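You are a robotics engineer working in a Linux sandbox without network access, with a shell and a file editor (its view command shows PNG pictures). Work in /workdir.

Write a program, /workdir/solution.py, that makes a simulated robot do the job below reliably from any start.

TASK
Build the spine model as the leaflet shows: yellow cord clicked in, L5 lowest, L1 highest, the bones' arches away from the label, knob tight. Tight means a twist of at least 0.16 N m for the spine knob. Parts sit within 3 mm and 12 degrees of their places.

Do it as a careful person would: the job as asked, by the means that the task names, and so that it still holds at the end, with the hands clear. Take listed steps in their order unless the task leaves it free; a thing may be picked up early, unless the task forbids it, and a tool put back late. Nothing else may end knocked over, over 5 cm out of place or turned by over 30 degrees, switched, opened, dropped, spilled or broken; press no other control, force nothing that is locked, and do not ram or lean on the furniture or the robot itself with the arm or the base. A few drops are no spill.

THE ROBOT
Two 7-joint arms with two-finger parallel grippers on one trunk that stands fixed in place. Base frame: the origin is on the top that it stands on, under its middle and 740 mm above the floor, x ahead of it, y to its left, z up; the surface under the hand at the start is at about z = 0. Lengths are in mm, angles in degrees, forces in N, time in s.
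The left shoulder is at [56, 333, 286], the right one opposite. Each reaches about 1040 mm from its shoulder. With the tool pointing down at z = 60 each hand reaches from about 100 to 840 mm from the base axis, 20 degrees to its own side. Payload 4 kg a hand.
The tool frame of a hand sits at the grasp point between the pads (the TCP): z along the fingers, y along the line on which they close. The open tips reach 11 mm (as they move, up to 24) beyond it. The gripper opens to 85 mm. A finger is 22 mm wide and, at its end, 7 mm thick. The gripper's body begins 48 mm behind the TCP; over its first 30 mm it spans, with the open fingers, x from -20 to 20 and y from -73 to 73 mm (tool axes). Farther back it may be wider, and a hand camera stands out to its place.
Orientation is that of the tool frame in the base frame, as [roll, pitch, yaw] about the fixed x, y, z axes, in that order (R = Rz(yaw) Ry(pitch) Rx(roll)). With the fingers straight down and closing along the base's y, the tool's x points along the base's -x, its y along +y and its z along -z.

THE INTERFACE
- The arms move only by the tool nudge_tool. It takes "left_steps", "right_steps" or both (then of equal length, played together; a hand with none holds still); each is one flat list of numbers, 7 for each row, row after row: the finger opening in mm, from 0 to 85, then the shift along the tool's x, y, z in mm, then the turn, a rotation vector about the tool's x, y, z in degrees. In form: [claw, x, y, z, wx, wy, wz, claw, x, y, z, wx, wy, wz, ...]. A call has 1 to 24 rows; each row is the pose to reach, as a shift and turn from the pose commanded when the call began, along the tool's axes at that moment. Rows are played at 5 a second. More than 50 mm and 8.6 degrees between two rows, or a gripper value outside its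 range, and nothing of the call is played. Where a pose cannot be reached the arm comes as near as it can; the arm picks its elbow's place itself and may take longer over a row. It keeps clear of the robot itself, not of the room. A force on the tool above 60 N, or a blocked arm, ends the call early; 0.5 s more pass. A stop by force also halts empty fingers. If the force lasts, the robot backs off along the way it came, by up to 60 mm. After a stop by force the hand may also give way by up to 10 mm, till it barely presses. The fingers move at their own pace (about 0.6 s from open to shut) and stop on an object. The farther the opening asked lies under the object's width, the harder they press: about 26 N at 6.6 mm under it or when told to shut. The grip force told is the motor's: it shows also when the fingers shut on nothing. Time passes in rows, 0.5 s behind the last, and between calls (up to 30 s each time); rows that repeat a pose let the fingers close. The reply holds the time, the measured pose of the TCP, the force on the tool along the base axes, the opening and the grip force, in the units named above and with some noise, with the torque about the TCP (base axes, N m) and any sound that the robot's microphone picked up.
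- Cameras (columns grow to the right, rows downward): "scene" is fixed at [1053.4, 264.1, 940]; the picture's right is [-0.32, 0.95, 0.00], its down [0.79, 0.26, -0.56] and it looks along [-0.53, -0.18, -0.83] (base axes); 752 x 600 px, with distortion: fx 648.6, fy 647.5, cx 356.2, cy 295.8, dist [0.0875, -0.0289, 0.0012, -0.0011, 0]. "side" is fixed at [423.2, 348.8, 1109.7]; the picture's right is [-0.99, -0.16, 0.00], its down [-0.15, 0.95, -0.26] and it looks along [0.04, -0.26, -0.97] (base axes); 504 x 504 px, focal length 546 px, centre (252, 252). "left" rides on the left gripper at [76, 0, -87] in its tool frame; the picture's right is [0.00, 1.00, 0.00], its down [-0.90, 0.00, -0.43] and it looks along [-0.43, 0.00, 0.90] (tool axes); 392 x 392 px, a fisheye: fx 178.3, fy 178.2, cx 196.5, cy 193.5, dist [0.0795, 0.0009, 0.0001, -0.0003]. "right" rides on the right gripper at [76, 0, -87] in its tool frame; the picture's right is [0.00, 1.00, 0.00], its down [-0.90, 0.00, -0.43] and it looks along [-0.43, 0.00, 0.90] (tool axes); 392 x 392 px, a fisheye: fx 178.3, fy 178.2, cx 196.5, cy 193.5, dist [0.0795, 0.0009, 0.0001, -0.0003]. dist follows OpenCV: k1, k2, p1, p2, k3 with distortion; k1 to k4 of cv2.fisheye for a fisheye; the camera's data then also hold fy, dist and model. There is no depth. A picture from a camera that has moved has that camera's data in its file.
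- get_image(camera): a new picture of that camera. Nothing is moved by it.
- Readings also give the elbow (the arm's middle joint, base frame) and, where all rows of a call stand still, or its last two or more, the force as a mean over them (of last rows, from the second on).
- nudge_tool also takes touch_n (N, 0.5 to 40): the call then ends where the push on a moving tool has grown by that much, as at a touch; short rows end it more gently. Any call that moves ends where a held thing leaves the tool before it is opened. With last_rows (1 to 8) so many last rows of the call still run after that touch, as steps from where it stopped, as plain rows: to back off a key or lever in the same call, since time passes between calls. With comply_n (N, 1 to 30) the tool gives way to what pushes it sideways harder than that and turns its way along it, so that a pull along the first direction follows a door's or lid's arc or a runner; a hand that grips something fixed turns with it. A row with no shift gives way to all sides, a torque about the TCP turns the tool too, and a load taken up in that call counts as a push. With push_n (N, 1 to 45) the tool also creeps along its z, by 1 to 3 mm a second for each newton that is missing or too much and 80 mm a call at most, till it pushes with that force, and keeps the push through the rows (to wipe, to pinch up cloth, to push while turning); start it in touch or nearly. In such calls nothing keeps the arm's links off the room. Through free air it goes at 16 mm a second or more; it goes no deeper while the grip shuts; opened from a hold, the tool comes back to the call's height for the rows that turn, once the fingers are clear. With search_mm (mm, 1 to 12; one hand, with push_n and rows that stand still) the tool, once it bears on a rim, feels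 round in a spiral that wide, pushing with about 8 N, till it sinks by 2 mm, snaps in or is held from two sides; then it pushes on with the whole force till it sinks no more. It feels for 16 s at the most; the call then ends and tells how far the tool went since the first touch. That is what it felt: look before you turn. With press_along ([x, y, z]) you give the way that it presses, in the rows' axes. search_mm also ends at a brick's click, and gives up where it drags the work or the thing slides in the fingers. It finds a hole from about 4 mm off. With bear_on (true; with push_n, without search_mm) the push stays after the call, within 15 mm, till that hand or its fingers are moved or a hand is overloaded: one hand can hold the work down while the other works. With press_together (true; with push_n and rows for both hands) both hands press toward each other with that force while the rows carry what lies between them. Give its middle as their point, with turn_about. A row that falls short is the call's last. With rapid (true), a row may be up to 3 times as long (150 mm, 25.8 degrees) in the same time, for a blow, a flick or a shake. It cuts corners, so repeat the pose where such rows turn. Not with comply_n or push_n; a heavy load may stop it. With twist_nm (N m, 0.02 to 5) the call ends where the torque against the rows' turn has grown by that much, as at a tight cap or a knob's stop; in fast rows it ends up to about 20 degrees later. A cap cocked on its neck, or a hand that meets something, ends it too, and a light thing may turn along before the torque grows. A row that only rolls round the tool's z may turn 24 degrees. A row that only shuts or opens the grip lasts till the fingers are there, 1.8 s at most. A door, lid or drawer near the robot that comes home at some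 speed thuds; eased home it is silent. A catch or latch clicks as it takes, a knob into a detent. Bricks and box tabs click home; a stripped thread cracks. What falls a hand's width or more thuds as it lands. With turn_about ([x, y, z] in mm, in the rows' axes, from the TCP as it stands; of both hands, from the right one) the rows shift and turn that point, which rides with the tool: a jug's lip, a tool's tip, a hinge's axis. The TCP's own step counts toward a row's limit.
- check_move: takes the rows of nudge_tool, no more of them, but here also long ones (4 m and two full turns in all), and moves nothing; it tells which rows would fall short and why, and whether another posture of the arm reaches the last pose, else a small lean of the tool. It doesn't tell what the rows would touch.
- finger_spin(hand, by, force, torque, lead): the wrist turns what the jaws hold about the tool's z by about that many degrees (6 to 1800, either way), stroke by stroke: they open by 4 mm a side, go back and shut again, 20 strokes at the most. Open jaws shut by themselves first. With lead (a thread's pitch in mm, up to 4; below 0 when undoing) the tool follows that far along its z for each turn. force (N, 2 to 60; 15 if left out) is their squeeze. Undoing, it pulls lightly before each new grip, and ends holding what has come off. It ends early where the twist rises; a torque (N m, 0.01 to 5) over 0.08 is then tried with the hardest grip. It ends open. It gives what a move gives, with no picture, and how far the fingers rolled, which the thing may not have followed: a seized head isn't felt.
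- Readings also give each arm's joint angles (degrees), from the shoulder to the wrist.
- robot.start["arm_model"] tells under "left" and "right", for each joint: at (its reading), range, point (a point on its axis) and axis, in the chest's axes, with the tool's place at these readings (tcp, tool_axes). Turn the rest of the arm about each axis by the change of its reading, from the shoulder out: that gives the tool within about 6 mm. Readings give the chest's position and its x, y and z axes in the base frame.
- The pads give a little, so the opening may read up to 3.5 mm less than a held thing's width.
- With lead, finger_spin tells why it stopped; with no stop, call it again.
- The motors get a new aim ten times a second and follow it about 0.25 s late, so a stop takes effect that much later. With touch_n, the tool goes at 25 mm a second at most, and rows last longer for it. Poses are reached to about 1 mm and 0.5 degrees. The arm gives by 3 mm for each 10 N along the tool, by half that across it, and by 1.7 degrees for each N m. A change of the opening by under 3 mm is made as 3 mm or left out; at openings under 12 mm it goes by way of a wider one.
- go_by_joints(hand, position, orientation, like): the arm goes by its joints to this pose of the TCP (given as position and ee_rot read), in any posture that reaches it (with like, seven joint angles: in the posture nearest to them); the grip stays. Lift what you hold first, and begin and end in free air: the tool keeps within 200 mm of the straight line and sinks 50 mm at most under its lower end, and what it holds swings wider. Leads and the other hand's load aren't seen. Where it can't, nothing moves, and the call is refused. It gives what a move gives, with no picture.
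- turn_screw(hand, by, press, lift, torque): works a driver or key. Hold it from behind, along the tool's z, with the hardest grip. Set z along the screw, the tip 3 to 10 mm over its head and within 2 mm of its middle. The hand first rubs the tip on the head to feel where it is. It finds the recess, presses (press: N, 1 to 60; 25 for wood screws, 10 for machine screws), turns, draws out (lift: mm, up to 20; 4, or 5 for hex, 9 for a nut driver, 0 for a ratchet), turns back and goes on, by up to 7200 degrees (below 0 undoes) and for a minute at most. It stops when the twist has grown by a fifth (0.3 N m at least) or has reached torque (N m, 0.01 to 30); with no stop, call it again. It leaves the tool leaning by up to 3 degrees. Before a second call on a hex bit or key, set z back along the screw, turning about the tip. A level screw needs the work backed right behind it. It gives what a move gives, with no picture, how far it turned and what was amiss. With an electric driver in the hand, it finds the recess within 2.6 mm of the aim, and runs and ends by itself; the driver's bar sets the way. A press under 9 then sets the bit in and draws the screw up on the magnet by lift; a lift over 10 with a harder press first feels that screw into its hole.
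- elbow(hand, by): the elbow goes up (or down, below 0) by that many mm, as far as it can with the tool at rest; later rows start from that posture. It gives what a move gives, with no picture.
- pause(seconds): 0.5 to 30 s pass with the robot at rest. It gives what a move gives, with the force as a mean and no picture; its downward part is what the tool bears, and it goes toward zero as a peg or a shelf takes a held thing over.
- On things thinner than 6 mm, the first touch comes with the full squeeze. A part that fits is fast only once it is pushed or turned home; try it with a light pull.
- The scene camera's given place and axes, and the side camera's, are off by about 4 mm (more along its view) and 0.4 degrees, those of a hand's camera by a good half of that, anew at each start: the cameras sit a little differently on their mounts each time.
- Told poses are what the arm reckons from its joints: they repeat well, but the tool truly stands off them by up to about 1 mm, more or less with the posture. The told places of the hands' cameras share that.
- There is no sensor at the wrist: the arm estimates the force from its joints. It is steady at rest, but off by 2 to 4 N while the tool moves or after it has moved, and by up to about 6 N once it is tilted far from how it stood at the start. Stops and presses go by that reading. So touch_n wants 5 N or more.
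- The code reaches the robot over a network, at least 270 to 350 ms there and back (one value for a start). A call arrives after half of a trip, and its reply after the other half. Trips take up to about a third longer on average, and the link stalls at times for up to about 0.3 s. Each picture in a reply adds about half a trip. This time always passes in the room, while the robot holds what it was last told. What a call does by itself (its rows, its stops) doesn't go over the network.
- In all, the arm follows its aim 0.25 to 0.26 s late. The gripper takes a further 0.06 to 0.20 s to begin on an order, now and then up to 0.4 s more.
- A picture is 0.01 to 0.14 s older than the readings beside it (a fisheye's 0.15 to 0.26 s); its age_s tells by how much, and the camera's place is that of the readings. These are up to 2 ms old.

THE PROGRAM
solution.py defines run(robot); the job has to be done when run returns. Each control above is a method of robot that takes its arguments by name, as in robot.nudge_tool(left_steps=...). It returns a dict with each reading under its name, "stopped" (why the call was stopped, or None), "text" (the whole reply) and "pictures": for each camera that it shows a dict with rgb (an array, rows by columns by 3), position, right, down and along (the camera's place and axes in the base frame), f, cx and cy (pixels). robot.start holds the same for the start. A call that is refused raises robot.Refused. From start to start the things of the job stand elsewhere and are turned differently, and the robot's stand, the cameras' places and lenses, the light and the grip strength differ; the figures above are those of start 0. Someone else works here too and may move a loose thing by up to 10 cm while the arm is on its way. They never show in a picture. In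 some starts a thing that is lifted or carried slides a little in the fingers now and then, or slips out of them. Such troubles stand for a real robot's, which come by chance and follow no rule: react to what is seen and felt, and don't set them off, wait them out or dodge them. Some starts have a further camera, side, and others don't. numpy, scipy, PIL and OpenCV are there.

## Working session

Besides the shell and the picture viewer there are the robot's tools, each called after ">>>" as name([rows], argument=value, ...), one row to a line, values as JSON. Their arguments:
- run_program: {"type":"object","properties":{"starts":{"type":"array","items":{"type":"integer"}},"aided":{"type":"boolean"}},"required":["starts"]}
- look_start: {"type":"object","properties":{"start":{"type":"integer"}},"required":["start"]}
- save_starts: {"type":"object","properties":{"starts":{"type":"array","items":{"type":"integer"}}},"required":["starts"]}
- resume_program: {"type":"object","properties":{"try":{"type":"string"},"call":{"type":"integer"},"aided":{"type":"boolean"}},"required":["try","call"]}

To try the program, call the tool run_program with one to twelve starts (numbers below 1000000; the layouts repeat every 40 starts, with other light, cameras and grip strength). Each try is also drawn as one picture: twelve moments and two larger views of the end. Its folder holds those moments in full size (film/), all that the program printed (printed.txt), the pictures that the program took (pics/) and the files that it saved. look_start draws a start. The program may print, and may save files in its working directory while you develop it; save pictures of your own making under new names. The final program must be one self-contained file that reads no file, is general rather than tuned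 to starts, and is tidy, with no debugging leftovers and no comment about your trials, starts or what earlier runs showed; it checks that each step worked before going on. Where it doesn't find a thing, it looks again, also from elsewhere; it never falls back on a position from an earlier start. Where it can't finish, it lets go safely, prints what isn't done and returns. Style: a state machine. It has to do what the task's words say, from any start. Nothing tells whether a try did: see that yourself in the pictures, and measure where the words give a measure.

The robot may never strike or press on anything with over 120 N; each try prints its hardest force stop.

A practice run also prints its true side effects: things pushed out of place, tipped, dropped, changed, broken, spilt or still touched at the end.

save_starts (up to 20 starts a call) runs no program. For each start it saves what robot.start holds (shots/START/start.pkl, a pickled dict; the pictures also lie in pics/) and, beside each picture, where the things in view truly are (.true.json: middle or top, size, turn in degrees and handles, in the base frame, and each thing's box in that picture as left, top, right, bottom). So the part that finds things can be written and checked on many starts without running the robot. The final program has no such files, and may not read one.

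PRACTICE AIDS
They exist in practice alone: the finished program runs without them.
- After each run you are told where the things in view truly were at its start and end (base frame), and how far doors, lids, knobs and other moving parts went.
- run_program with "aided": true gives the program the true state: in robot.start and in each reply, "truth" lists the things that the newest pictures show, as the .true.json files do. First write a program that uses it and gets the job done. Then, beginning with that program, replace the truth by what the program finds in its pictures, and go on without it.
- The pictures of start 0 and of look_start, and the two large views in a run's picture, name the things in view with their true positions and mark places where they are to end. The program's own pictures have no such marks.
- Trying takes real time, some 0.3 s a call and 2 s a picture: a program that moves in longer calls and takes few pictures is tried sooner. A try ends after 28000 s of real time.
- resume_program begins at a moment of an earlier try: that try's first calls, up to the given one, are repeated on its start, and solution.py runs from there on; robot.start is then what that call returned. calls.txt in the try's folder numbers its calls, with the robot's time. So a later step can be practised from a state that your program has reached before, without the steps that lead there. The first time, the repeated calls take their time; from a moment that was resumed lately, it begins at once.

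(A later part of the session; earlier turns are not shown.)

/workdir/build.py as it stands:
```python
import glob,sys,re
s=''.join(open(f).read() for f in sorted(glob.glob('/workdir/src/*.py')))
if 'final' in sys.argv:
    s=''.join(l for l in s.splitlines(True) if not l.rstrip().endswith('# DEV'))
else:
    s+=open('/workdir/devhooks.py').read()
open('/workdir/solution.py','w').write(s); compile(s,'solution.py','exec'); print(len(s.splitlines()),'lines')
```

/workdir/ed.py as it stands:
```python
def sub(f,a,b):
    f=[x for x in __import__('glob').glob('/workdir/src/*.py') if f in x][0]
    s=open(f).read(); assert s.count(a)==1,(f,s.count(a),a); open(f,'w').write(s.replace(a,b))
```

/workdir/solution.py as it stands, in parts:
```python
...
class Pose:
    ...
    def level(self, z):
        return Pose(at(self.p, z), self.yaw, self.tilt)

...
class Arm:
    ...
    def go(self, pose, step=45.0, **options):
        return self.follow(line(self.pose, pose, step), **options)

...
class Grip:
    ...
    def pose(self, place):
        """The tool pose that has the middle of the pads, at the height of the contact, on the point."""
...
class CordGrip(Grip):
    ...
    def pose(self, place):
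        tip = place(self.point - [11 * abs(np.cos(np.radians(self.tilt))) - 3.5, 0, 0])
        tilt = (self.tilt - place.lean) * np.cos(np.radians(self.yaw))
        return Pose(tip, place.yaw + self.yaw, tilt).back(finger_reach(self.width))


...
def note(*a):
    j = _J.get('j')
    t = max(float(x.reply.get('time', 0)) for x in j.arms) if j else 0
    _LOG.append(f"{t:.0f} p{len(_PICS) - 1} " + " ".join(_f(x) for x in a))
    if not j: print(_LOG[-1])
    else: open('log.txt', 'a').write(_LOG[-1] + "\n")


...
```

>>> run_program(starts=[111,116,117,118,119,120,121,122,124,125,126,127])

```text
start 111: the program ran to its end; ended at 1018 s after 387 calls; force stops 0; side effects: none; picture: runs/033_start111/film.png
truly, at the start (base frame, mm): spine stand middle [437.0, 191.0, 121.0], turned 99.0 degrees; sacrum middle [293.0, -145.0, 18.0], turned -159.0 degrees; spinal disc middle [610.0, 192.0, 5.0], turned 169.0 degrees; vertebra middle [716.0, -31.0, 15.0], turned -91.0 degrees; spinal disc middle [281.0, 196.0, 5.0], turned 168.0 degrees; vertebra middle [889.0, 126.0, 15.0], turned -79.0 degrees; spinal disc middle [230.0, 61.0, 5.0], turned 3.0 degrees; vertebra middle [505.0, 33.0, 15.0], turned 32.0 degrees; spinal disc middle [388.0, -114.0, 5.0], turned -73.0 degrees; vertebra middle [570.0, -92.0, 15.0], turned -88.0 degrees; spinal disc middle [370.0, 68.0, 5.0], turned -27.0 degrees; vertebra middle [837.0, -74.0, 15.0], turned -14.0 degrees; spinal disc middle [156.0, 107.0, 5.0], turned 148.0 degrees; yellow nerve cord middle [162.0, -94.0, 96.0], turned -113.0 degrees; spine knob middle [104.0, 43.0, 8.0], turned -82.0 degrees; leaflet middle [730.0, -285.0, 133.0], turned 176.0 degrees
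truly, at the end (base frame, mm): spine stand middle [437.0, 191.0, 121.0], turned 99.0 degrees; sacrum middle [426.0, 190.0, 38.0], turned 97.0 degrees; spinal disc middle [437.0, 192.0, 126.0], turned 98.0 degrees; vertebra middle [413.0, 188.0, 80.0], turned 100.0 degrees; spinal disc middle [437.0, 192.0, 93.0], turned 100.0 degrees; vertebra middle [412.0, 188.0, 113.0], turned 98.0 degrees; spinal disc middle [437.0, 192.0, 159.0], turned 98.0 degrees; vertebra middle [412.0, 189.0, 146.0], turned 97.0 degrees; spinal disc middle [437.0, 192.0, 225.0], turned -82.0 degrees; vertebra middle [412.0, 188.0, 179.0], turned 98.0 degrees; spinal disc middle [437.0, 191.0, 61.0], turned 97.0 degrees; vertebra middle [412.0, 188.0, 212.0], turned 99.0 degrees; spinal disc middle [437.0, 192.0, 192.0], turned 99.0 degrees; yellow nerve cord middle [410.0, 188.0, 134.0], turned -104.0 degrees; spine knob middle [437.0, 191.0, 238.0], turned -137.0 degrees; muscle stimulator middle [245.0, -790.0, 37.0], turned 0.0 degrees
The spine model is built.

start 116: the program ran to its end; ended at 1112 s after 407 calls; force stops 0; side effects: none; picture: runs/033_start116/film.png
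truly, at the start (base frame, mm): spine stand middle [436.0, 36.0, 121.0], turned -79.0 degrees; sacrum middle [308.0, 52.0, 18.0], turned 108.0 degrees; spinal disc middle [382.0, 228.0, 5.0], turned -3.0 degrees; vertebra middle [658.0, 240.0, 15.0], turned 14.0 degrees; spinal disc middle [308.0, 199.0, 5.0], turned -155.0 degrees; vertebra middle [714.0, 5.0, 15.0], turned -179.0 degrees; spinal disc middle [162.0, -138.0, 5.0], turned -119.0 degrees; vertebra middle [585.0, 88.0, 15.0], turned -81.0 degrees; spinal disc middle [510.0, 199.0, 5.0], turned -39.0 degrees; vertebra middle [584.0, -44.0, 15.0], turned -114.0 degrees; spinal disc middle [170.0, 177.0, 5.0], turned -2.0 degrees; vertebra middle [891.0, 117.0, 15.0], turned -29.0 degrees; spinal disc middle [291.0, -137.0, 5.0], turned 23.0 degrees; yellow nerve cord middle [148.0, -40.0, 96.0], turned -113.0 degrees; spine knob middle [220.0, 108.0, 8.0], turned -110.0 degrees; leaflet middle [613.0, -254.0, 133.0], turned -179.0 degrees
truly, at the end (base frame, mm): spine stand middle [435.0, 36.0, 121.0], turned -87.0 degrees; sacrum middle [446.0, 37.0, 38.0], turned -85.0 degrees; spinal disc middle [435.0, 36.0, 93.0], turned -84.0 degrees; vertebra middle [460.0, 39.0, 80.0], turned -84.0 degrees; spinal disc middle [435.0, 36.0, 126.0], turned 94.0 degrees; vertebra middle [460.0, 38.0, 113.0], turned -86.0 degrees; spinal disc middle [435.0, 36.0, 192.0], turned 94.0 degrees; vertebra middle [460.0, 38.0, 146.0], turned -86.0 degrees; spinal disc middle [435.0, 36.0, 61.0], turned 96.0 degrees; vertebra middle [460.0, 38.0, 179.0], turned -86.0 degrees; spinal disc middle [435.0, 36.0, 225.0], turned 94.0 degrees; vertebra middle [460.0, 37.0, 212.0], turned -86.0 degrees; spinal disc middle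 [434.0, 36.0, 159.0], turned -86.0 degrees; yellow nerve cord middle [463.0, 38.0, 134.0], turned 71.0 degrees; spine knob middle [435.0, 36.0, 238.0], turned 105.0 degrees; muscle stimulator middle [245.0, -790.0, 37.0], turned 0.0 degrees
Setback in carry: the disc has slipped from the fingers.
The spine model is built.

start 117: the program ran to its end; ended at 1046 s after 399 calls; force stops 0; side effects: none; picture: runs/033_start117/film.png
truly, at the start (base frame, mm): spine stand middle [418.0, 103.0, 121.0], turned 90.0 degrees; sacrum middle [293.0, -128.0, 18.0], turned 8.0 degrees; spinal disc middle [215.0, 46.0, 5.0], turned -98.0 degrees; vertebra middle [729.0, 110.0, 15.0], turned 134.0 degrees; spinal disc middle [291.0, 86.0, 5.0], turned -84.0 degrees; vertebra middle [695.0, -70.0, 15.0], turned -177.0 degrees; spinal disc middle [164.0, 224.0, 5.0], turned -15.0 degrees; vertebra middle [589.0, 59.0, 15.0], turned -94.0 degrees; spinal disc middle [478.0, -79.0, 5.0], turned 101.0 degrees; vertebra middle [564.0, -71.0, 15.0], turned -12.0 degrees; spinal disc middle [387.0, -104.0, 5.0], turned -169.0 degrees; vertebra middle [809.0, -64.0, 15.0], turned -118.0 degrees; spinal disc middle [343.0, -25.0, 5.0], turned -172.0 degrees; yellow nerve cord middle [194.0, -105.0, 96.0], turned -87.0 degrees; spine knob middle [160.0, 56.0, 8.0], turned 88.0 degrees; cord block middle [194.0, -105.0, 16.0], turned -177.0 degrees
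truly, at the end (base frame, mm): spine stand middle [418.0, 104.0, 121.0], turned 90.0 degrees; sacrum middle [407.0, 104.0, 38.0], turned 89.0 degrees; spinal disc middle [418.0, 103.0, 192.0], turned -90.0 degrees; vertebra middle [393.0, 103.0, 80.0], turned 92.0 degrees; spinal disc middle [418.0, 104.0, 61.0], turned 92.0 degrees; vertebra middle [393.0, 103.0, 113.0], turned 92.0 degrees; spinal disc middle [418.0, 103.0, 225.0], turned -90.0 degrees; vertebra middle [393.0, 102.0, 146.0], turned 93.0 degrees; spinal disc middle [418.0, 103.0, 126.0], turned 92.0 degrees; vertebra middle [392.0, 104.0, 179.0], turned 89.0 degrees; spinal disc middle [418.0, 103.0, 159.0], turned -91.0 degrees; vertebra middle [392.0, 103.0, 212.0], turned 91.0 degrees; spinal disc middle [418.0, 103.0, 93.0], turned -88.0 degrees; yellow nerve cord middle [390.0, 104.0, 134.0], turned -87.0 degrees; spine knob middle [418.0, 104.0, 238.0], turned -176.0 degrees; muscle stimulator middle [245.0, -790.0, 37.0], turned 0.0 degrees
Setback in carry: the disc has slipped from the fingers.
The spine model is built.

start 118: the program ran to its end; ended at 1196 s after 472 calls; force stops 0; side effects: none; picture: runs/033_start118/film.png
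truly, at the start (base frame, mm): spine stand middle [462.0, 22.0, 121.0], turned -173.0 degrees; sacrum middle [379.0, 227.0, 18.0], turned 72.0 degrees; spinal disc middle [470.0, -135.0, 5.0], turned 88.0 degrees; vertebra middle [641.0, 76.0, 15.0], turned -138.0 degrees; spinal disc middle [626.0, 226.0, 5.0], turned -40.0 degrees; vertebra middle [769.0, -105.0, 15.0], turned -163.0 degrees; spinal disc middle [420.0, -207.0, 5.0], turned -16.0 degrees; vertebra middle [499.0, 197.0, 15.0], turned -59.0 degrees; spinal disc middle [111.0, -79.0, 5.0], turned 24.0 degrees; vertebra middle [651.0, -52.0, 15.0], turned 170.0 degrees; spinal disc middle [339.0, -100.0, 5.0], turned -139.0 degrees; vertebra middle [921.0, 5.0, 15.0], turned -165.0 degrees; spinal disc middle [286.0, -19.0, 5.0], turned 18.0 degrees; yellow nerve cord middle [188.0, 11.0, 96.0], turned -118.0 degrees; spine knob middle [311.0, 74.0, 8.0], turned -134.0 degrees; cord block middle [188.0, 11.0, 16.0], turned 152.0 degrees
truly, at the end (base frame, mm): spine stand middle [462.0, 22.0, 121.0], turned -174.0 degrees; sacrum middle [464.0, 12.0, 38.0], turned -171.0 degrees; spinal disc middle [462.0, 23.0, 192.0], turned 6.0 degrees; vertebra middle [465.0, -2.0, 80.0], turned -173.0 degrees; spinal disc middle [462.0, 22.0, 159.0], turned 7.0 degrees; vertebra middle [465.0, -3.0, 113.0], turned -174.0 degrees; spinal disc middle [462.0, 23.0, 126.0], turned 8.0 degrees; vertebra middle [465.0, -3.0, 146.0], turned -174.0 degrees; spinal disc middle [462.0, 23.0, 225.0], turned -174.0 degrees; vertebra middle [465.0, -3.0, 179.0], turned -174.0 degrees; spinal disc middle [462.0, 23.0, 61.0], turned 9.0 degrees; vertebra middle [465.0, -3.0, 212.0], turned -174.0 degrees; spinal disc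 middle [462.0, 22.0, 93.0], turned -172.0 degrees; yellow nerve cord middle [466.0, -5.0, 134.0], turned -21.0 degrees; spine knob middle [462.0, 22.0, 238.0], turned 9.0 degrees; muscle stimulator middle [295.0, -790.0, 37.0], turned 0.0 degrees
Setback in approach: the disc is not where it was.
Setback in pick: the L4 has slipped from the fingers.
Setback in pick: the L1 has slipped from the fingers.
The spine model is built.

start 119: the program ran to its end; ended at 1091 s after 424 calls; force stops 0; side effects: none; picture: runs/033_start119/film.png
truly, at the start (base frame, mm): spine stand middle [418.0, 26.0, 121.0], turned -177.0 degrees; sacrum middle [298.0, 69.0, 18.0], turned -72.0 degrees; spinal disc middle [204.0, -6.0, 5.0], turned 146.0 degrees; vertebra middle [715.0, 154.0, 15.0], turned -3.0 degrees; spinal disc middle [502.0, 172.0, 5.0], turned 25.0 degrees; vertebra middle [802.0, -98.0, 15.0], turned -58.0 degrees; spinal disc middle [40.0, 190.0, 5.0], turned 148.0 degrees; vertebra middle [612.0, -24.0, 15.0], turned 19.0 degrees; spinal disc middle [399.0, -190.0, 5.0], turned 14.0 degrees; vertebra middle [498.0, -134.0, 15.0], turned 90.0 degrees; spinal disc middle [208.0, -215.0, 5.0], turned 85.0 degrees; vertebra middle [833.0, 53.0, 15.0], turned -99.0 degrees; spinal disc middle [415.0, 211.0, 5.0], turned -12.0 degrees; yellow nerve cord middle [217.0, -125.0, 96.0], turned -77.0 degrees; spine knob middle [302.0, 218.0, 8.0], turned 119.0 degrees; cord block middle [217.0, -125.0, 16.0], turned -167.0 degrees
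truly, at the end (base frame, mm): spine stand middle [419.0, 26.0, 121.0], turned -178.0 degrees; sacrum middle [419.0, 16.0, 38.0], turned -180.0 degrees; spinal disc middle [419.0, 26.0, 159.0], turned -180.0 degrees; vertebra middle [417.0, 1.0, 80.0], turned 176.0 degrees; spinal disc middle [419.0, 26.0, 61.0], turned -180.0 degrees; vertebra middle [418.0, 1.0, 113.0], turned -180.0 degrees; spinal disc middle [419.0, 26.0, 192.0], turned 0.0 degrees; vertebra middle [419.0, 1.0, 146.0], turned -180.0 degrees; spinal disc middle [418.0, 26.0, 126.0], turned -180.0 degrees; vertebra middle [419.0, 1.0, 179.0], turned -179.0 degrees; spinal disc middle [419.0, 27.0, 225.0], turned -178.0 degrees; vertebra middle [419.0, 0.0, 212.0], turned -178.0 degrees; spinal disc middle [419.0, 26.0, 93.0], turned 5.0 degrees; yellow nerve cord middle [419.0, -1.0, 134.0], turned 15.0 degrees; spine knob middle [419.0, 26.0, 238.0], turned -119.0 degrees; muscle stimulator middle [245.0, -790.0, 37.0], turned 0.0 degrees
Setback in carry: the disc has slipped from the fingers.
Setback in carry: the L4 has slipped from the fingers.
The spine model is built.

start 120: the program ran to its end; ended at 1260 s after 486 calls; force stops 0; side effects: none; picture: runs/033_start120/film.png
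truly, at the start (base frame, mm): spine stand middle [375.0, 121.0, 121.0], turned -82.0 degrees; sacrum middle [240.0, 53.0, 18.0], turned -172.0 degrees; spinal disc middle [69.0, 83.0, 5.0], turned -74.0 degrees; vertebra middle [744.0, 7.0, 15.0], turned -169.0 degrees; spinal disc middle [98.0, -134.0, 5.0], turned -164.0 degrees; vertebra middle [582.0, -87.0, 15.0], turned 155.0 degrees; spinal disc middle [153.0, 187.0, 5.0], turned 62.0 degrees; vertebra middle [584.0, 65.0, 15.0], turned 180.0 degrees; spinal disc middle [445.0, -80.0, 5.0], turned 148.0 degrees; vertebra middle [633.0, 202.0, 15.0], turned -12.0 degrees; spinal disc middle [347.0, -183.0, 5.0], turned -108.0 degrees; vertebra middle [871.0, -19.0, 15.0], turned -45.0 degrees; spinal disc middle [341.0, 9.0, 5.0], turned -4.0 degrees; yellow nerve cord middle [209.0, -122.0, 96.0], turned -87.0 degrees; spine knob middle [277.0, -28.0, 8.0], turned 160.0 degrees; leaflet middle [657.0, -276.0, 133.0], turned 176.0 degrees
truly, at the end (base frame, mm): spine stand middle [375.0, 121.0, 121.0], turned -82.0 degrees; sacrum middle [386.0, 123.0, 38.0], turned -81.0 degrees; spinal disc middle [375.0, 121.0, 225.0], turned 98.0 degrees; vertebra middle [399.0, 126.0, 80.0], turned -78.0 degrees; spinal disc middle [375.0, 121.0, 192.0], turned 100.0 degrees; vertebra middle [400.0, 124.0, 113.0], turned -82.0 degrees; spinal disc middle [375.0, 121.0, 159.0], turned 98.0 degrees; vertebra middle [400.0, 124.0, 146.0], turned -84.0 degrees; spinal disc middle [375.0, 121.0, 93.0], turned -83.0 degrees; vertebra middle [400.0, 126.0, 179.0], turned -79.0 degrees; spinal disc middle [375.0, 121.0, 126.0], turned -82.0 degrees; vertebra middle [401.0, 125.0, 212.0], turned -82.0 degrees; spinal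 disc middle [375.0, 121.0, 61.0], turned -81.0 degrees; yellow nerve cord middle [402.0, 125.0, 134.0], turned 103.0 degrees; spine knob middle [375.0, 121.0, 238.0], turned -53.0 degrees; muscle stimulator middle [245.0, -790.0, 37.0], turned 0.0 degrees
Setback in approach: the L5 is not where it was.
Setback in carry: the L4 has slipped from the fingers.
Setback in carry: the disc has slipped from the fingers.
The spine model is built.

start 121: the program ran to its end; ended at 1254 s after 483 calls; force stops 0; side effects: none; picture: runs/033_start121/film.png
truly, at the start (base frame, mm): spine stand middle [445.0, 25.0, 121.0], turned -83.0 degrees; sacrum middle [322.0, -177.0, 18.0], turned -12.0 degrees; spinal disc middle [179.0, -136.0, 5.0], turned 109.0 degrees; vertebra middle [704.0, 75.0, 15.0], turned 48.0 degrees; spinal disc middle [172.0, 80.0, 5.0], turned 55.0 degrees; vertebra middle [695.0, -65.0, 15.0], turned -6.0 degrees; spinal disc middle [161.0, 318.0, 5.0], turned -6.0 degrees; vertebra middle [598.0, 200.0, 15.0], turned -5.0 degrees; spinal disc middle [327.0, -82.0, 5.0], turned 53.0 degrees; vertebra middle [585.0, -81.0, 15.0], turned 178.0 degrees; spinal disc middle [460.0, -102.0, 5.0], turned -18.0 degrees; vertebra middle [837.0, -45.0, 15.0], turned -64.0 degrees; spinal disc middle [412.0, 159.0, 5.0], turned 73.0 degrees; yellow nerve cord middle [137.0, -36.0, 96.0], turned -110.0 degrees; spine knob middle [321.0, 117.0, 8.0], turned -40.0 degrees; leaflet middle [647.0, -286.0, 133.0], turned 176.0 degrees
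truly, at the end (base frame, mm): spine stand middle [445.0, 25.0, 121.0], turned -83.0 degrees; sacrum middle [456.0, 25.0, 38.0], turned -85.0 degrees; spinal disc middle [445.0, 24.0, 192.0], turned -82.0 degrees; vertebra middle [470.0, 28.0, 80.0], turned -82.0 degrees; spinal disc middle [446.0, 24.0, 159.0], turned -82.0 degrees; vertebra middle [470.0, 27.0, 113.0], turned -84.0 degrees; spinal disc middle [445.0, 25.0, 225.0], turned -83.0 degrees; vertebra middle [470.0, 28.0, 146.0], turned -83.0 degrees; spinal disc middle [445.0, 25.0, 126.0], turned -84.0 degrees; vertebra middle [471.0, 28.0, 179.0], turned -82.0 degrees; spinal disc middle [445.0, 25.0, 61.0], turned 101.0 degrees; vertebra middle [471.0, 27.0, 212.0], turned -84.0 degrees; spinal disc middle [445.0, 25.0, 93.0], turned -85.0 degrees; yellow nerve cord middle [473.0, 27.0, 134.0], turned 58.0 degrees; spine knob middle [445.0, 25.0, 238.0], turned 99.0 degrees; muscle stimulator middle [245.0, -790.0, 37.0], turned 0.0 degrees
Setback in carry: the L5 has slipped from the fingers.
Setback in pick: the L5 has slipped from the fingers.
Setback in pick: the L2 has slipped from the fingers.
The spine model is built.

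start 122: the program ran to its end; ended at 965 s after 388 calls; force stops 0; side effects: none; picture: runs/033_start122/film.png
truly, at the start (base frame, mm): spine stand middle [536.0, 45.0, 121.0], turned 100.0 degrees; sacrum middle [353.0, -167.0, 18.0], turned -31.0 degrees; spinal disc middle [389.0, 82.0, 5.0], turned -29.0 degrees; vertebra middle [773.0, 187.0, 15.0], turned 75.0 degrees; spinal disc middle [302.0, 85.0, 5.0], turned -65.0 degrees; vertebra middle [809.0, 35.0, 15.0], turned 155.0 degrees; spinal disc middle [213.0, 267.0, 5.0], turned -60.0 degrees; vertebra middle [633.0, 252.0, 15.0], turned 102.0 degrees; spinal disc middle [351.0, -10.0, 5.0], turned -110.0 degrees; vertebra middle [533.0, -108.0, 15.0], turned -67.0 degrees; spinal disc middle [510.0, 223.0, 5.0], turned -140.0 degrees; vertebra middle [994.0, 70.0, 15.0], turned 167.0 degrees; spinal disc middle [215.0, -71.0, 5.0], turned -127.0 degrees; yellow nerve cord middle [180.0, 37.0, 96.0], turned -106.0 degrees; spine knob middle [281.0, -43.0, 8.0], turned 166.0 degrees; cord block middle [180.0, 37.0, 16.0], turned 164.0 degrees
truly, at the end (base frame, mm): spine stand middle [536.0, 44.0, 121.0], turned 100.0 degrees; sacrum middle [525.0, 42.0, 38.0], turned 101.0 degrees; spinal disc middle [536.0, 45.0, 61.0], turned -77.0 degrees; vertebra middle [512.0, 39.0, 80.0], turned 103.0 degrees; spinal disc middle [536.0, 45.0, 159.0], turned -75.0 degrees; vertebra middle [512.0, 40.0, 113.0], turned 100.0 degrees; spinal disc middle [536.0, 44.0, 225.0], turned -79.0 degrees; vertebra middle [511.0, 41.0, 146.0], turned 98.0 degrees; spinal disc middle [536.0, 44.0, 126.0], turned -82.0 degrees; vertebra middle [511.0, 40.0, 179.0], turned 100.0 degrees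; spinal disc middle [536.0, 45.0, 93.0], turned -76.0 degrees; vertebra middle [511.0, 40.0, 212.0], turned 100.0 degrees; spinal disc middle [536.0, 44.0, 192.0], turned -80.0 degrees; yellow nerve cord middle [508.0, 39.0, 134.0], turned -96.0 degrees; spine knob middle [536.0, 44.0, 238.0], turned 25.0 degrees; muscle stimulator middle [295.0, -790.0, 37.0], turned 0.0 degrees
The spine model is built.

start 124: the program ran to its end; ended at 938 s after 358 calls; force stops 0; side effects: none; picture: runs/033_start124/film.png
truly, at the start (base frame, mm): spine stand middle [559.0, 190.0, 121.0], turned -82.0 degrees; sacrum middle [248.0, 192.0, 18.0], turned -104.0 degrees; spinal disc middle [285.0, -68.0, 5.0], turned 169.0 degrees; vertebra middle [703.0, 142.0, 15.0], turned -109.0 degrees; spinal disc middle [92.0, -5.0, 5.0], turned -59.0 degrees; vertebra middle [702.0, -52.0, 15.0], turned 174.0 degrees; spinal disc middle [175.0, -66.0, 5.0], turned -176.0 degrees; vertebra middle [442.0, -122.0, 15.0], turned 10.0 degrees; spinal disc middle [410.0, 78.0, 5.0], turned -38.0 degrees; vertebra middle [572.0, -59.0, 15.0], turned -112.0 degrees; spinal disc middle [487.0, 47.0, 5.0], turned 85.0 degrees; vertebra middle [856.0, 44.0, 15.0], turned -5.0 degrees; spinal disc middle [396.0, -9.0, 5.0], turned -70.0 degrees; yellow nerve cord middle [298.0, 43.0, 96.0], turned -107.0 degrees; spine knob middle [353.0, -126.0, 8.0], turned 58.0 degrees; cord block middle [298.0, 43.0, 16.0], turned 163.0 degrees
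truly, at the end (base frame, mm): spine stand middle [559.0, 190.0, 121.0], turned -82.0 degrees; sacrum middle [569.0, 192.0, 38.0], turned -82.0 degrees; spinal disc middle [559.0, 190.0, 159.0], turned 98.0 degrees; vertebra middle [583.0, 193.0, 80.0], turned -84.0 degrees; spinal disc middle [559.0, 190.0, 225.0], turned 97.0 degrees; vertebra middle [584.0, 192.0, 113.0], turned -84.0 degrees; spinal disc middle [559.0, 189.0, 192.0], turned 98.0 degrees; vertebra middle [584.0, 193.0, 146.0], turned -82.0 degrees; spinal disc middle [559.0, 190.0, 93.0], turned 96.0 degrees; vertebra middle [584.0, 193.0, 179.0], turned -82.0 degrees; spinal disc middle [559.0, 190.0, 61.0], turned -82.0 degrees; vertebra middle [584.0, 194.0, 212.0], turned -81.0 degrees; spinal disc middle [559.0, 190.0, 126.0], turned 96.0 degrees; yellow nerve cord middle [586.0, 194.0, 134.0], turned 82.0 degrees; spine knob middle [559.0, 190.0, 238.0], turned -136.0 degrees; muscle stimulator middle [245.0, -790.0, 37.0], turned 0.0 degrees
The spine model is built.

start 125: the program ran to its end; ended at 1043 s after 396 calls; force stops 0; side effects: none; picture: runs/033_start125/film.png
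truly, at the start (base frame, mm): spine stand middle [438.0, 188.0, 121.0], turned -106.0 degrees; sacrum middle [402.0, -90.0, 18.0], turned -10.0 degrees; spinal disc middle [626.0, 158.0, 5.0], turned 103.0 degrees; vertebra middle [642.0, 273.0, 15.0], turned 2.0 degrees; spinal disc middle [294.0, 201.0, 5.0], turned 23.0 degrees; vertebra middle [745.0, -58.0, 15.0], turned 164.0 degrees; spinal disc middle [292.0, 84.0, 5.0], turned -9.0 degrees; vertebra middle [598.0, 36.0, 15.0], turned 175.0 degrees; spinal disc middle [348.0, -221.0, 5.0], turned 3.0 degrees; vertebra middle [545.0, -109.0, 15.0], turned 93.0 degrees; spinal disc middle [236.0, -178.0, 5.0], turned -65.0 degrees; vertebra middle [883.0, -71.0, 15.0], turned 39.0 degrees; spinal disc middle [193.0, 143.0, 5.0], turned 84.0 degrees; yellow nerve cord middle [283.0, -20.0, 96.0], turned -95.0 degrees; spine knob middle [421.0, 0.0, 8.0], turned 177.0 degrees; cord block middle [283.0, -20.0, 16.0], turned 175.0 degrees
truly, at the end (base frame, mm): spine stand middle [438.0, 188.0, 121.0], turned -106.0 degrees; sacrum middle [448.0, 184.0, 38.0], turned -108.0 degrees; spinal disc middle [438.0, 187.0, 126.0], turned -107.0 degrees; vertebra middle [461.0, 178.0, 80.0], turned -112.0 degrees; spinal disc middle [438.0, 187.0, 61.0], turned -108.0 degrees; vertebra middle [462.0, 180.0, 113.0], turned -107.0 degrees; spinal disc middle [438.0, 188.0, 93.0], turned -107.0 degrees; vertebra middle [462.0, 181.0, 146.0], turned -105.0 degrees; spinal disc middle [438.0, 187.0, 225.0], turned -106.0 degrees; vertebra middle [462.0, 181.0, 179.0], turned -106.0 degrees; spinal disc middle [438.0, 187.0, 192.0], turned 73.0 degrees; vertebra middle [462.0, 180.0, 212.0], turned -106.0 degrees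; spinal disc middle [438.0, 187.0, 159.0], turned -106.0 degrees; yellow nerve cord middle [464.0, 179.0, 134.0], turned 70.0 degrees; spine knob middle [438.0, 188.0, 238.0], turned 46.0 degrees; muscle stimulator middle [245.0, -790.0, 37.0], turned 0.0 degrees
The spine model is built.

start 126: the program ran to its end; ended at 1000 s after 406 calls; force stops 0; side effects: none; picture: runs/033_start126/film.png
truly, at the start (base frame, mm): spine stand middle [429.0, -26.0, 121.0], turned 178.0 degrees; sacrum middle [395.0, 153.0, 18.0], turned 83.0 degrees; spinal disc middle [253.0, 109.0, 5.0], turned 16.0 degrees; vertebra middle [720.0, 84.0, 15.0], turned 10.0 degrees; spinal disc middle [320.0, -157.0, 5.0], turned -121.0 degrees; vertebra middle [722.0, -73.0, 15.0], turned -148.0 degrees; spinal disc middle [124.0, 100.0, 5.0], turned 67.0 degrees; vertebra middle [584.0, 61.0, 15.0], turned -167.0 degrees; spinal disc middle [265.0, 202.0, 5.0], turned 147.0 degrees; vertebra middle [595.0, -55.0, 15.0], turned -170.0 degrees; spinal disc middle [521.0, 168.0, 5.0], turned -119.0 degrees; vertebra middle [877.0, -85.0, 15.0], turned -58.0 degrees; spinal disc middle [222.0, 0.0, 5.0], turned -47.0 degrees; yellow nerve cord middle [181.0, -105.0, 96.0], turned -60.0 degrees; spine knob middle [299.0, 40.0, 8.0], turned 127.0 degrees; leaflet middle [620.0, -288.0, 133.0], turned 178.0 degrees
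truly, at the end (base frame, mm): spine stand middle [428.0, -27.0, 121.0], turned 176.0 degrees; sacrum middle [428.0, -38.0, 38.0], turned 176.0 degrees; spinal disc middle [429.0, -27.0, 159.0], turned -7.0 degrees; vertebra middle [425.0, -52.0, 80.0], turned 172.0 degrees; spinal disc middle [429.0, -27.0, 61.0], turned 176.0 degrees; vertebra middle [426.0, -52.0, 113.0], turned 176.0 degrees; spinal disc middle [428.0, -27.0, 225.0], turned 178.0 degrees; vertebra middle [426.0, -53.0, 146.0], turned 174.0 degrees; spinal disc middle [429.0, -27.0, 192.0], turned 176.0 degrees; vertebra middle [427.0, -53.0, 179.0], turned 177.0 degrees; spinal disc middle [428.0, -27.0, 126.0], turned -4.0 degrees; vertebra middle [427.0, -53.0, 212.0], turned 177.0 degrees; spinal disc middle [428.0, -27.0, 93.0], turned -2.0 degrees; yellow nerve cord middle [427.0, -55.0, 134.0], turned 27.0 degrees; spine knob middle [428.0, -27.0, 238.0], turned -15.0 degrees; muscle stimulator middle [245.0, -790.0, 37.0], turned 0.0 degrees
The spine model is built.

start 127: the program ran to its end; ended at 989 s after 385 calls; force stops 0; side effects: none; picture: runs/033_start127/film.png
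truly, at the start (base frame, mm): spine stand middle [488.0, 38.0, 121.0], turned -171.0 degrees; sacrum middle [130.0, 76.0, 18.0], turned 134.0 degrees; spinal disc middle [621.0, -80.0, 5.0], turned 113.0 degrees; vertebra middle [486.0, 202.0, 15.0], turned 92.0 degrees; spinal disc middle [331.0, 3.0, 5.0], turned 133.0 degrees; vertebra middle [755.0, -34.0, 15.0], turned 84.0 degrees; spinal disc middle [290.0, -244.0, 5.0], turned -21.0 degrees; vertebra middle [723.0, 85.0, 15.0], turned 107.0 degrees; spinal disc middle [305.0, -92.0, 5.0], turned -152.0 degrees; vertebra middle [505.0, -115.0, 15.0], turned -161.0 degrees; spinal disc middle [280.0, 221.0, 5.0], turned 117.0 degrees; vertebra middle [849.0, 97.0, 15.0], turned -172.0 degrees; spinal disc middle [291.0, 85.0, 5.0], turned -5.0 degrees; yellow nerve cord middle [226.0, -61.0, 96.0], turned -89.0 degrees; spine knob middle [152.0, -105.0, 8.0], turned -73.0 degrees; leaflet middle [686.0, -284.0, 133.0], turned 180.0 degrees
truly, at the end (base frame, mm): spine stand middle [488.0, 38.0, 121.0], turned -171.0 degrees; sacrum middle [489.0, 27.0, 38.0], turned -173.0 degrees; spinal disc middle [488.0, 38.0, 93.0], turned -177.0 degrees; vertebra middle [491.0, 13.0, 80.0], turned -171.0 degrees; spinal disc middle [488.0, 38.0, 61.0], turned -172.0 degrees; vertebra middle [492.0, 14.0, 113.0], turned -171.0 degrees; spinal disc middle [488.0, 38.0, 225.0], turned -171.0 degrees; vertebra middle [491.0, 13.0, 146.0], turned -173.0 degrees; spinal disc middle [488.0, 38.0, 159.0], turned 8.0 degrees; vertebra middle [492.0, 13.0, 179.0], turned -172.0 degrees; spinal disc middle [488.0, 38.0, 192.0], turned -170.0 degrees; vertebra middle [492.0, 13.0, 212.0], turned -171.0 degrees; spinal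 disc middle [488.0, 38.0, 126.0], turned 8.0 degrees; yellow nerve cord middle [491.0, 10.0, 134.0], turned 12.0 degrees; spine knob middle [488.0, 38.0, 238.0], turned 73.0 degrees; muscle stimulator middle [295.0, -790.0, 37.0], turned 0.0 degrees
The spine model is built.
```

```bash
cd /workdir; cp solution.py good_033.py; rm -rf src_bak5; cp -r src src_bak5; ls runs/033_start125 runs/033_start125/film | head -60; find runs/033_start125 -name "*true*" | head; grep -E "relevel|BUG|UNTWIST" runs/033_start*/log.txt | cut -c10-160; grep " spin " runs/033_start116/log.txt;  grep -E " stand | survey" runs/033_start116/log.txt | cut -c1-100 | awk 'NR%4==0'
```

```text
runs/033_start125:
calls.txt
film
film.png
log.txt
pics
pics.pkl
printed.txt
solution.py

runs/033_start125/film:
00_0s.png
01_63s.png
02_93s.png
03_139s.png
04_178s.png
05_253s.png
06_315s.png
07_437s.png
08_542s.png
09_747s.png
10_900s.png
11_1043s.png
933 p92 spin 737.0  [435.2 35.8 261.4] [0.03 0.06 0.18]
993 p92 spin 378.0  [435.3 36.0 255.4] [-0.16 -0.24 0.06]
1065 p92 spin 880.0  [435.6 35.6 253.4] [-0.01 -0.28 0.10]
1090 p92 spin 143.0 the twist at the wrist rose to the torque asked for [435.4 35.5 253.6] [0.00 -0.16 0.34]
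1102 p92 spin 2.00 the twist at the wrist rose to the torque asked for [435.1 35.7 253.5] [-0.29 -0.25 0.04]
141 p15 stand [435.0 36.1 0.00] 0.62 [434.4 36.0 0.00] -79.2 1.00
274 p28 stand [435.0 35.6 0.00] 0.54 [435.4 35.7 0.00] -79.2 1.00
467 p46 stand [435.9 36.0 0.00] 0.60 [434.5 35.7 0.00] -98.2 0.20
614 p65 stand [435.4 36.2 0.00] 0.57 [435.1 36.1 0.00] -79.4 1.00
822 p87 stand [435.4 35.7 0.00] 0.54 [435.6 35.7 0.00] -79.5 1.00
```

```bash
cd /workdir; python - <<'E'
from ed import sub
sub('job', '''            if arm.pose.p[2] > pose.p[2] - self.screwed + 2:
                note('relevel', arm.pose.p[2], pose.p[2] - self.screwed)  # DEV
                arm.go(arm.pose.level(pose.p[2] - self.screwed), step=2, touch_n=8)
''', '''            height = pose.p[2] - self.screwed
            if abs(arm.pose.p[2] - height) > 2:
                note('relevel', arm.pose.p[2], height)  # DEV
                arm.go(arm.pose.level(height), step=2, touch_n=8)
''')
E
python build.py final; cp solution.py final_034.py; awk 'length>120' solution.py; grep -n -E "note\(|open\(|DEV|pickle|truth|start [0-9]|trial" solution.py; grep -n "#" solution.py
```

```text
1811 lines
13:# Moving the arms. Lengths are in mm and angles in degrees, in the base frame.
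281:# Pictures, and fitting outlines to them
467:# The things of the job
673:HOVER = 45.0                # from the near look to the grasp
674:LIFT = 45.0                 # a carried part's height over the table
677:CORD_SEAT = 44.0            # the cord's foot once it has snapped in
678:CORD_IN_BLOCK = 6.0         # the cord's foot in its block
680:RAISED_SLACK = 6.0          # how unsure the height is of a part that lies on something
681:KNOB_START = 236.2          # the knob's underside where its thread begins to take
715:# Finding the things
1014:# Planning grips and ways
1350:# The job
1359:LOWEST_HAND = 198.0         # any lower, and the stud meets the gripper's body
1360:TWIST = 0.25                # N m: well over tight, and short of turning the stand
1361:PATIENCE = 8                # setbacks allowed for one part
1410:    # States
1677:    # Moving and holding
1767:    # Looking
```

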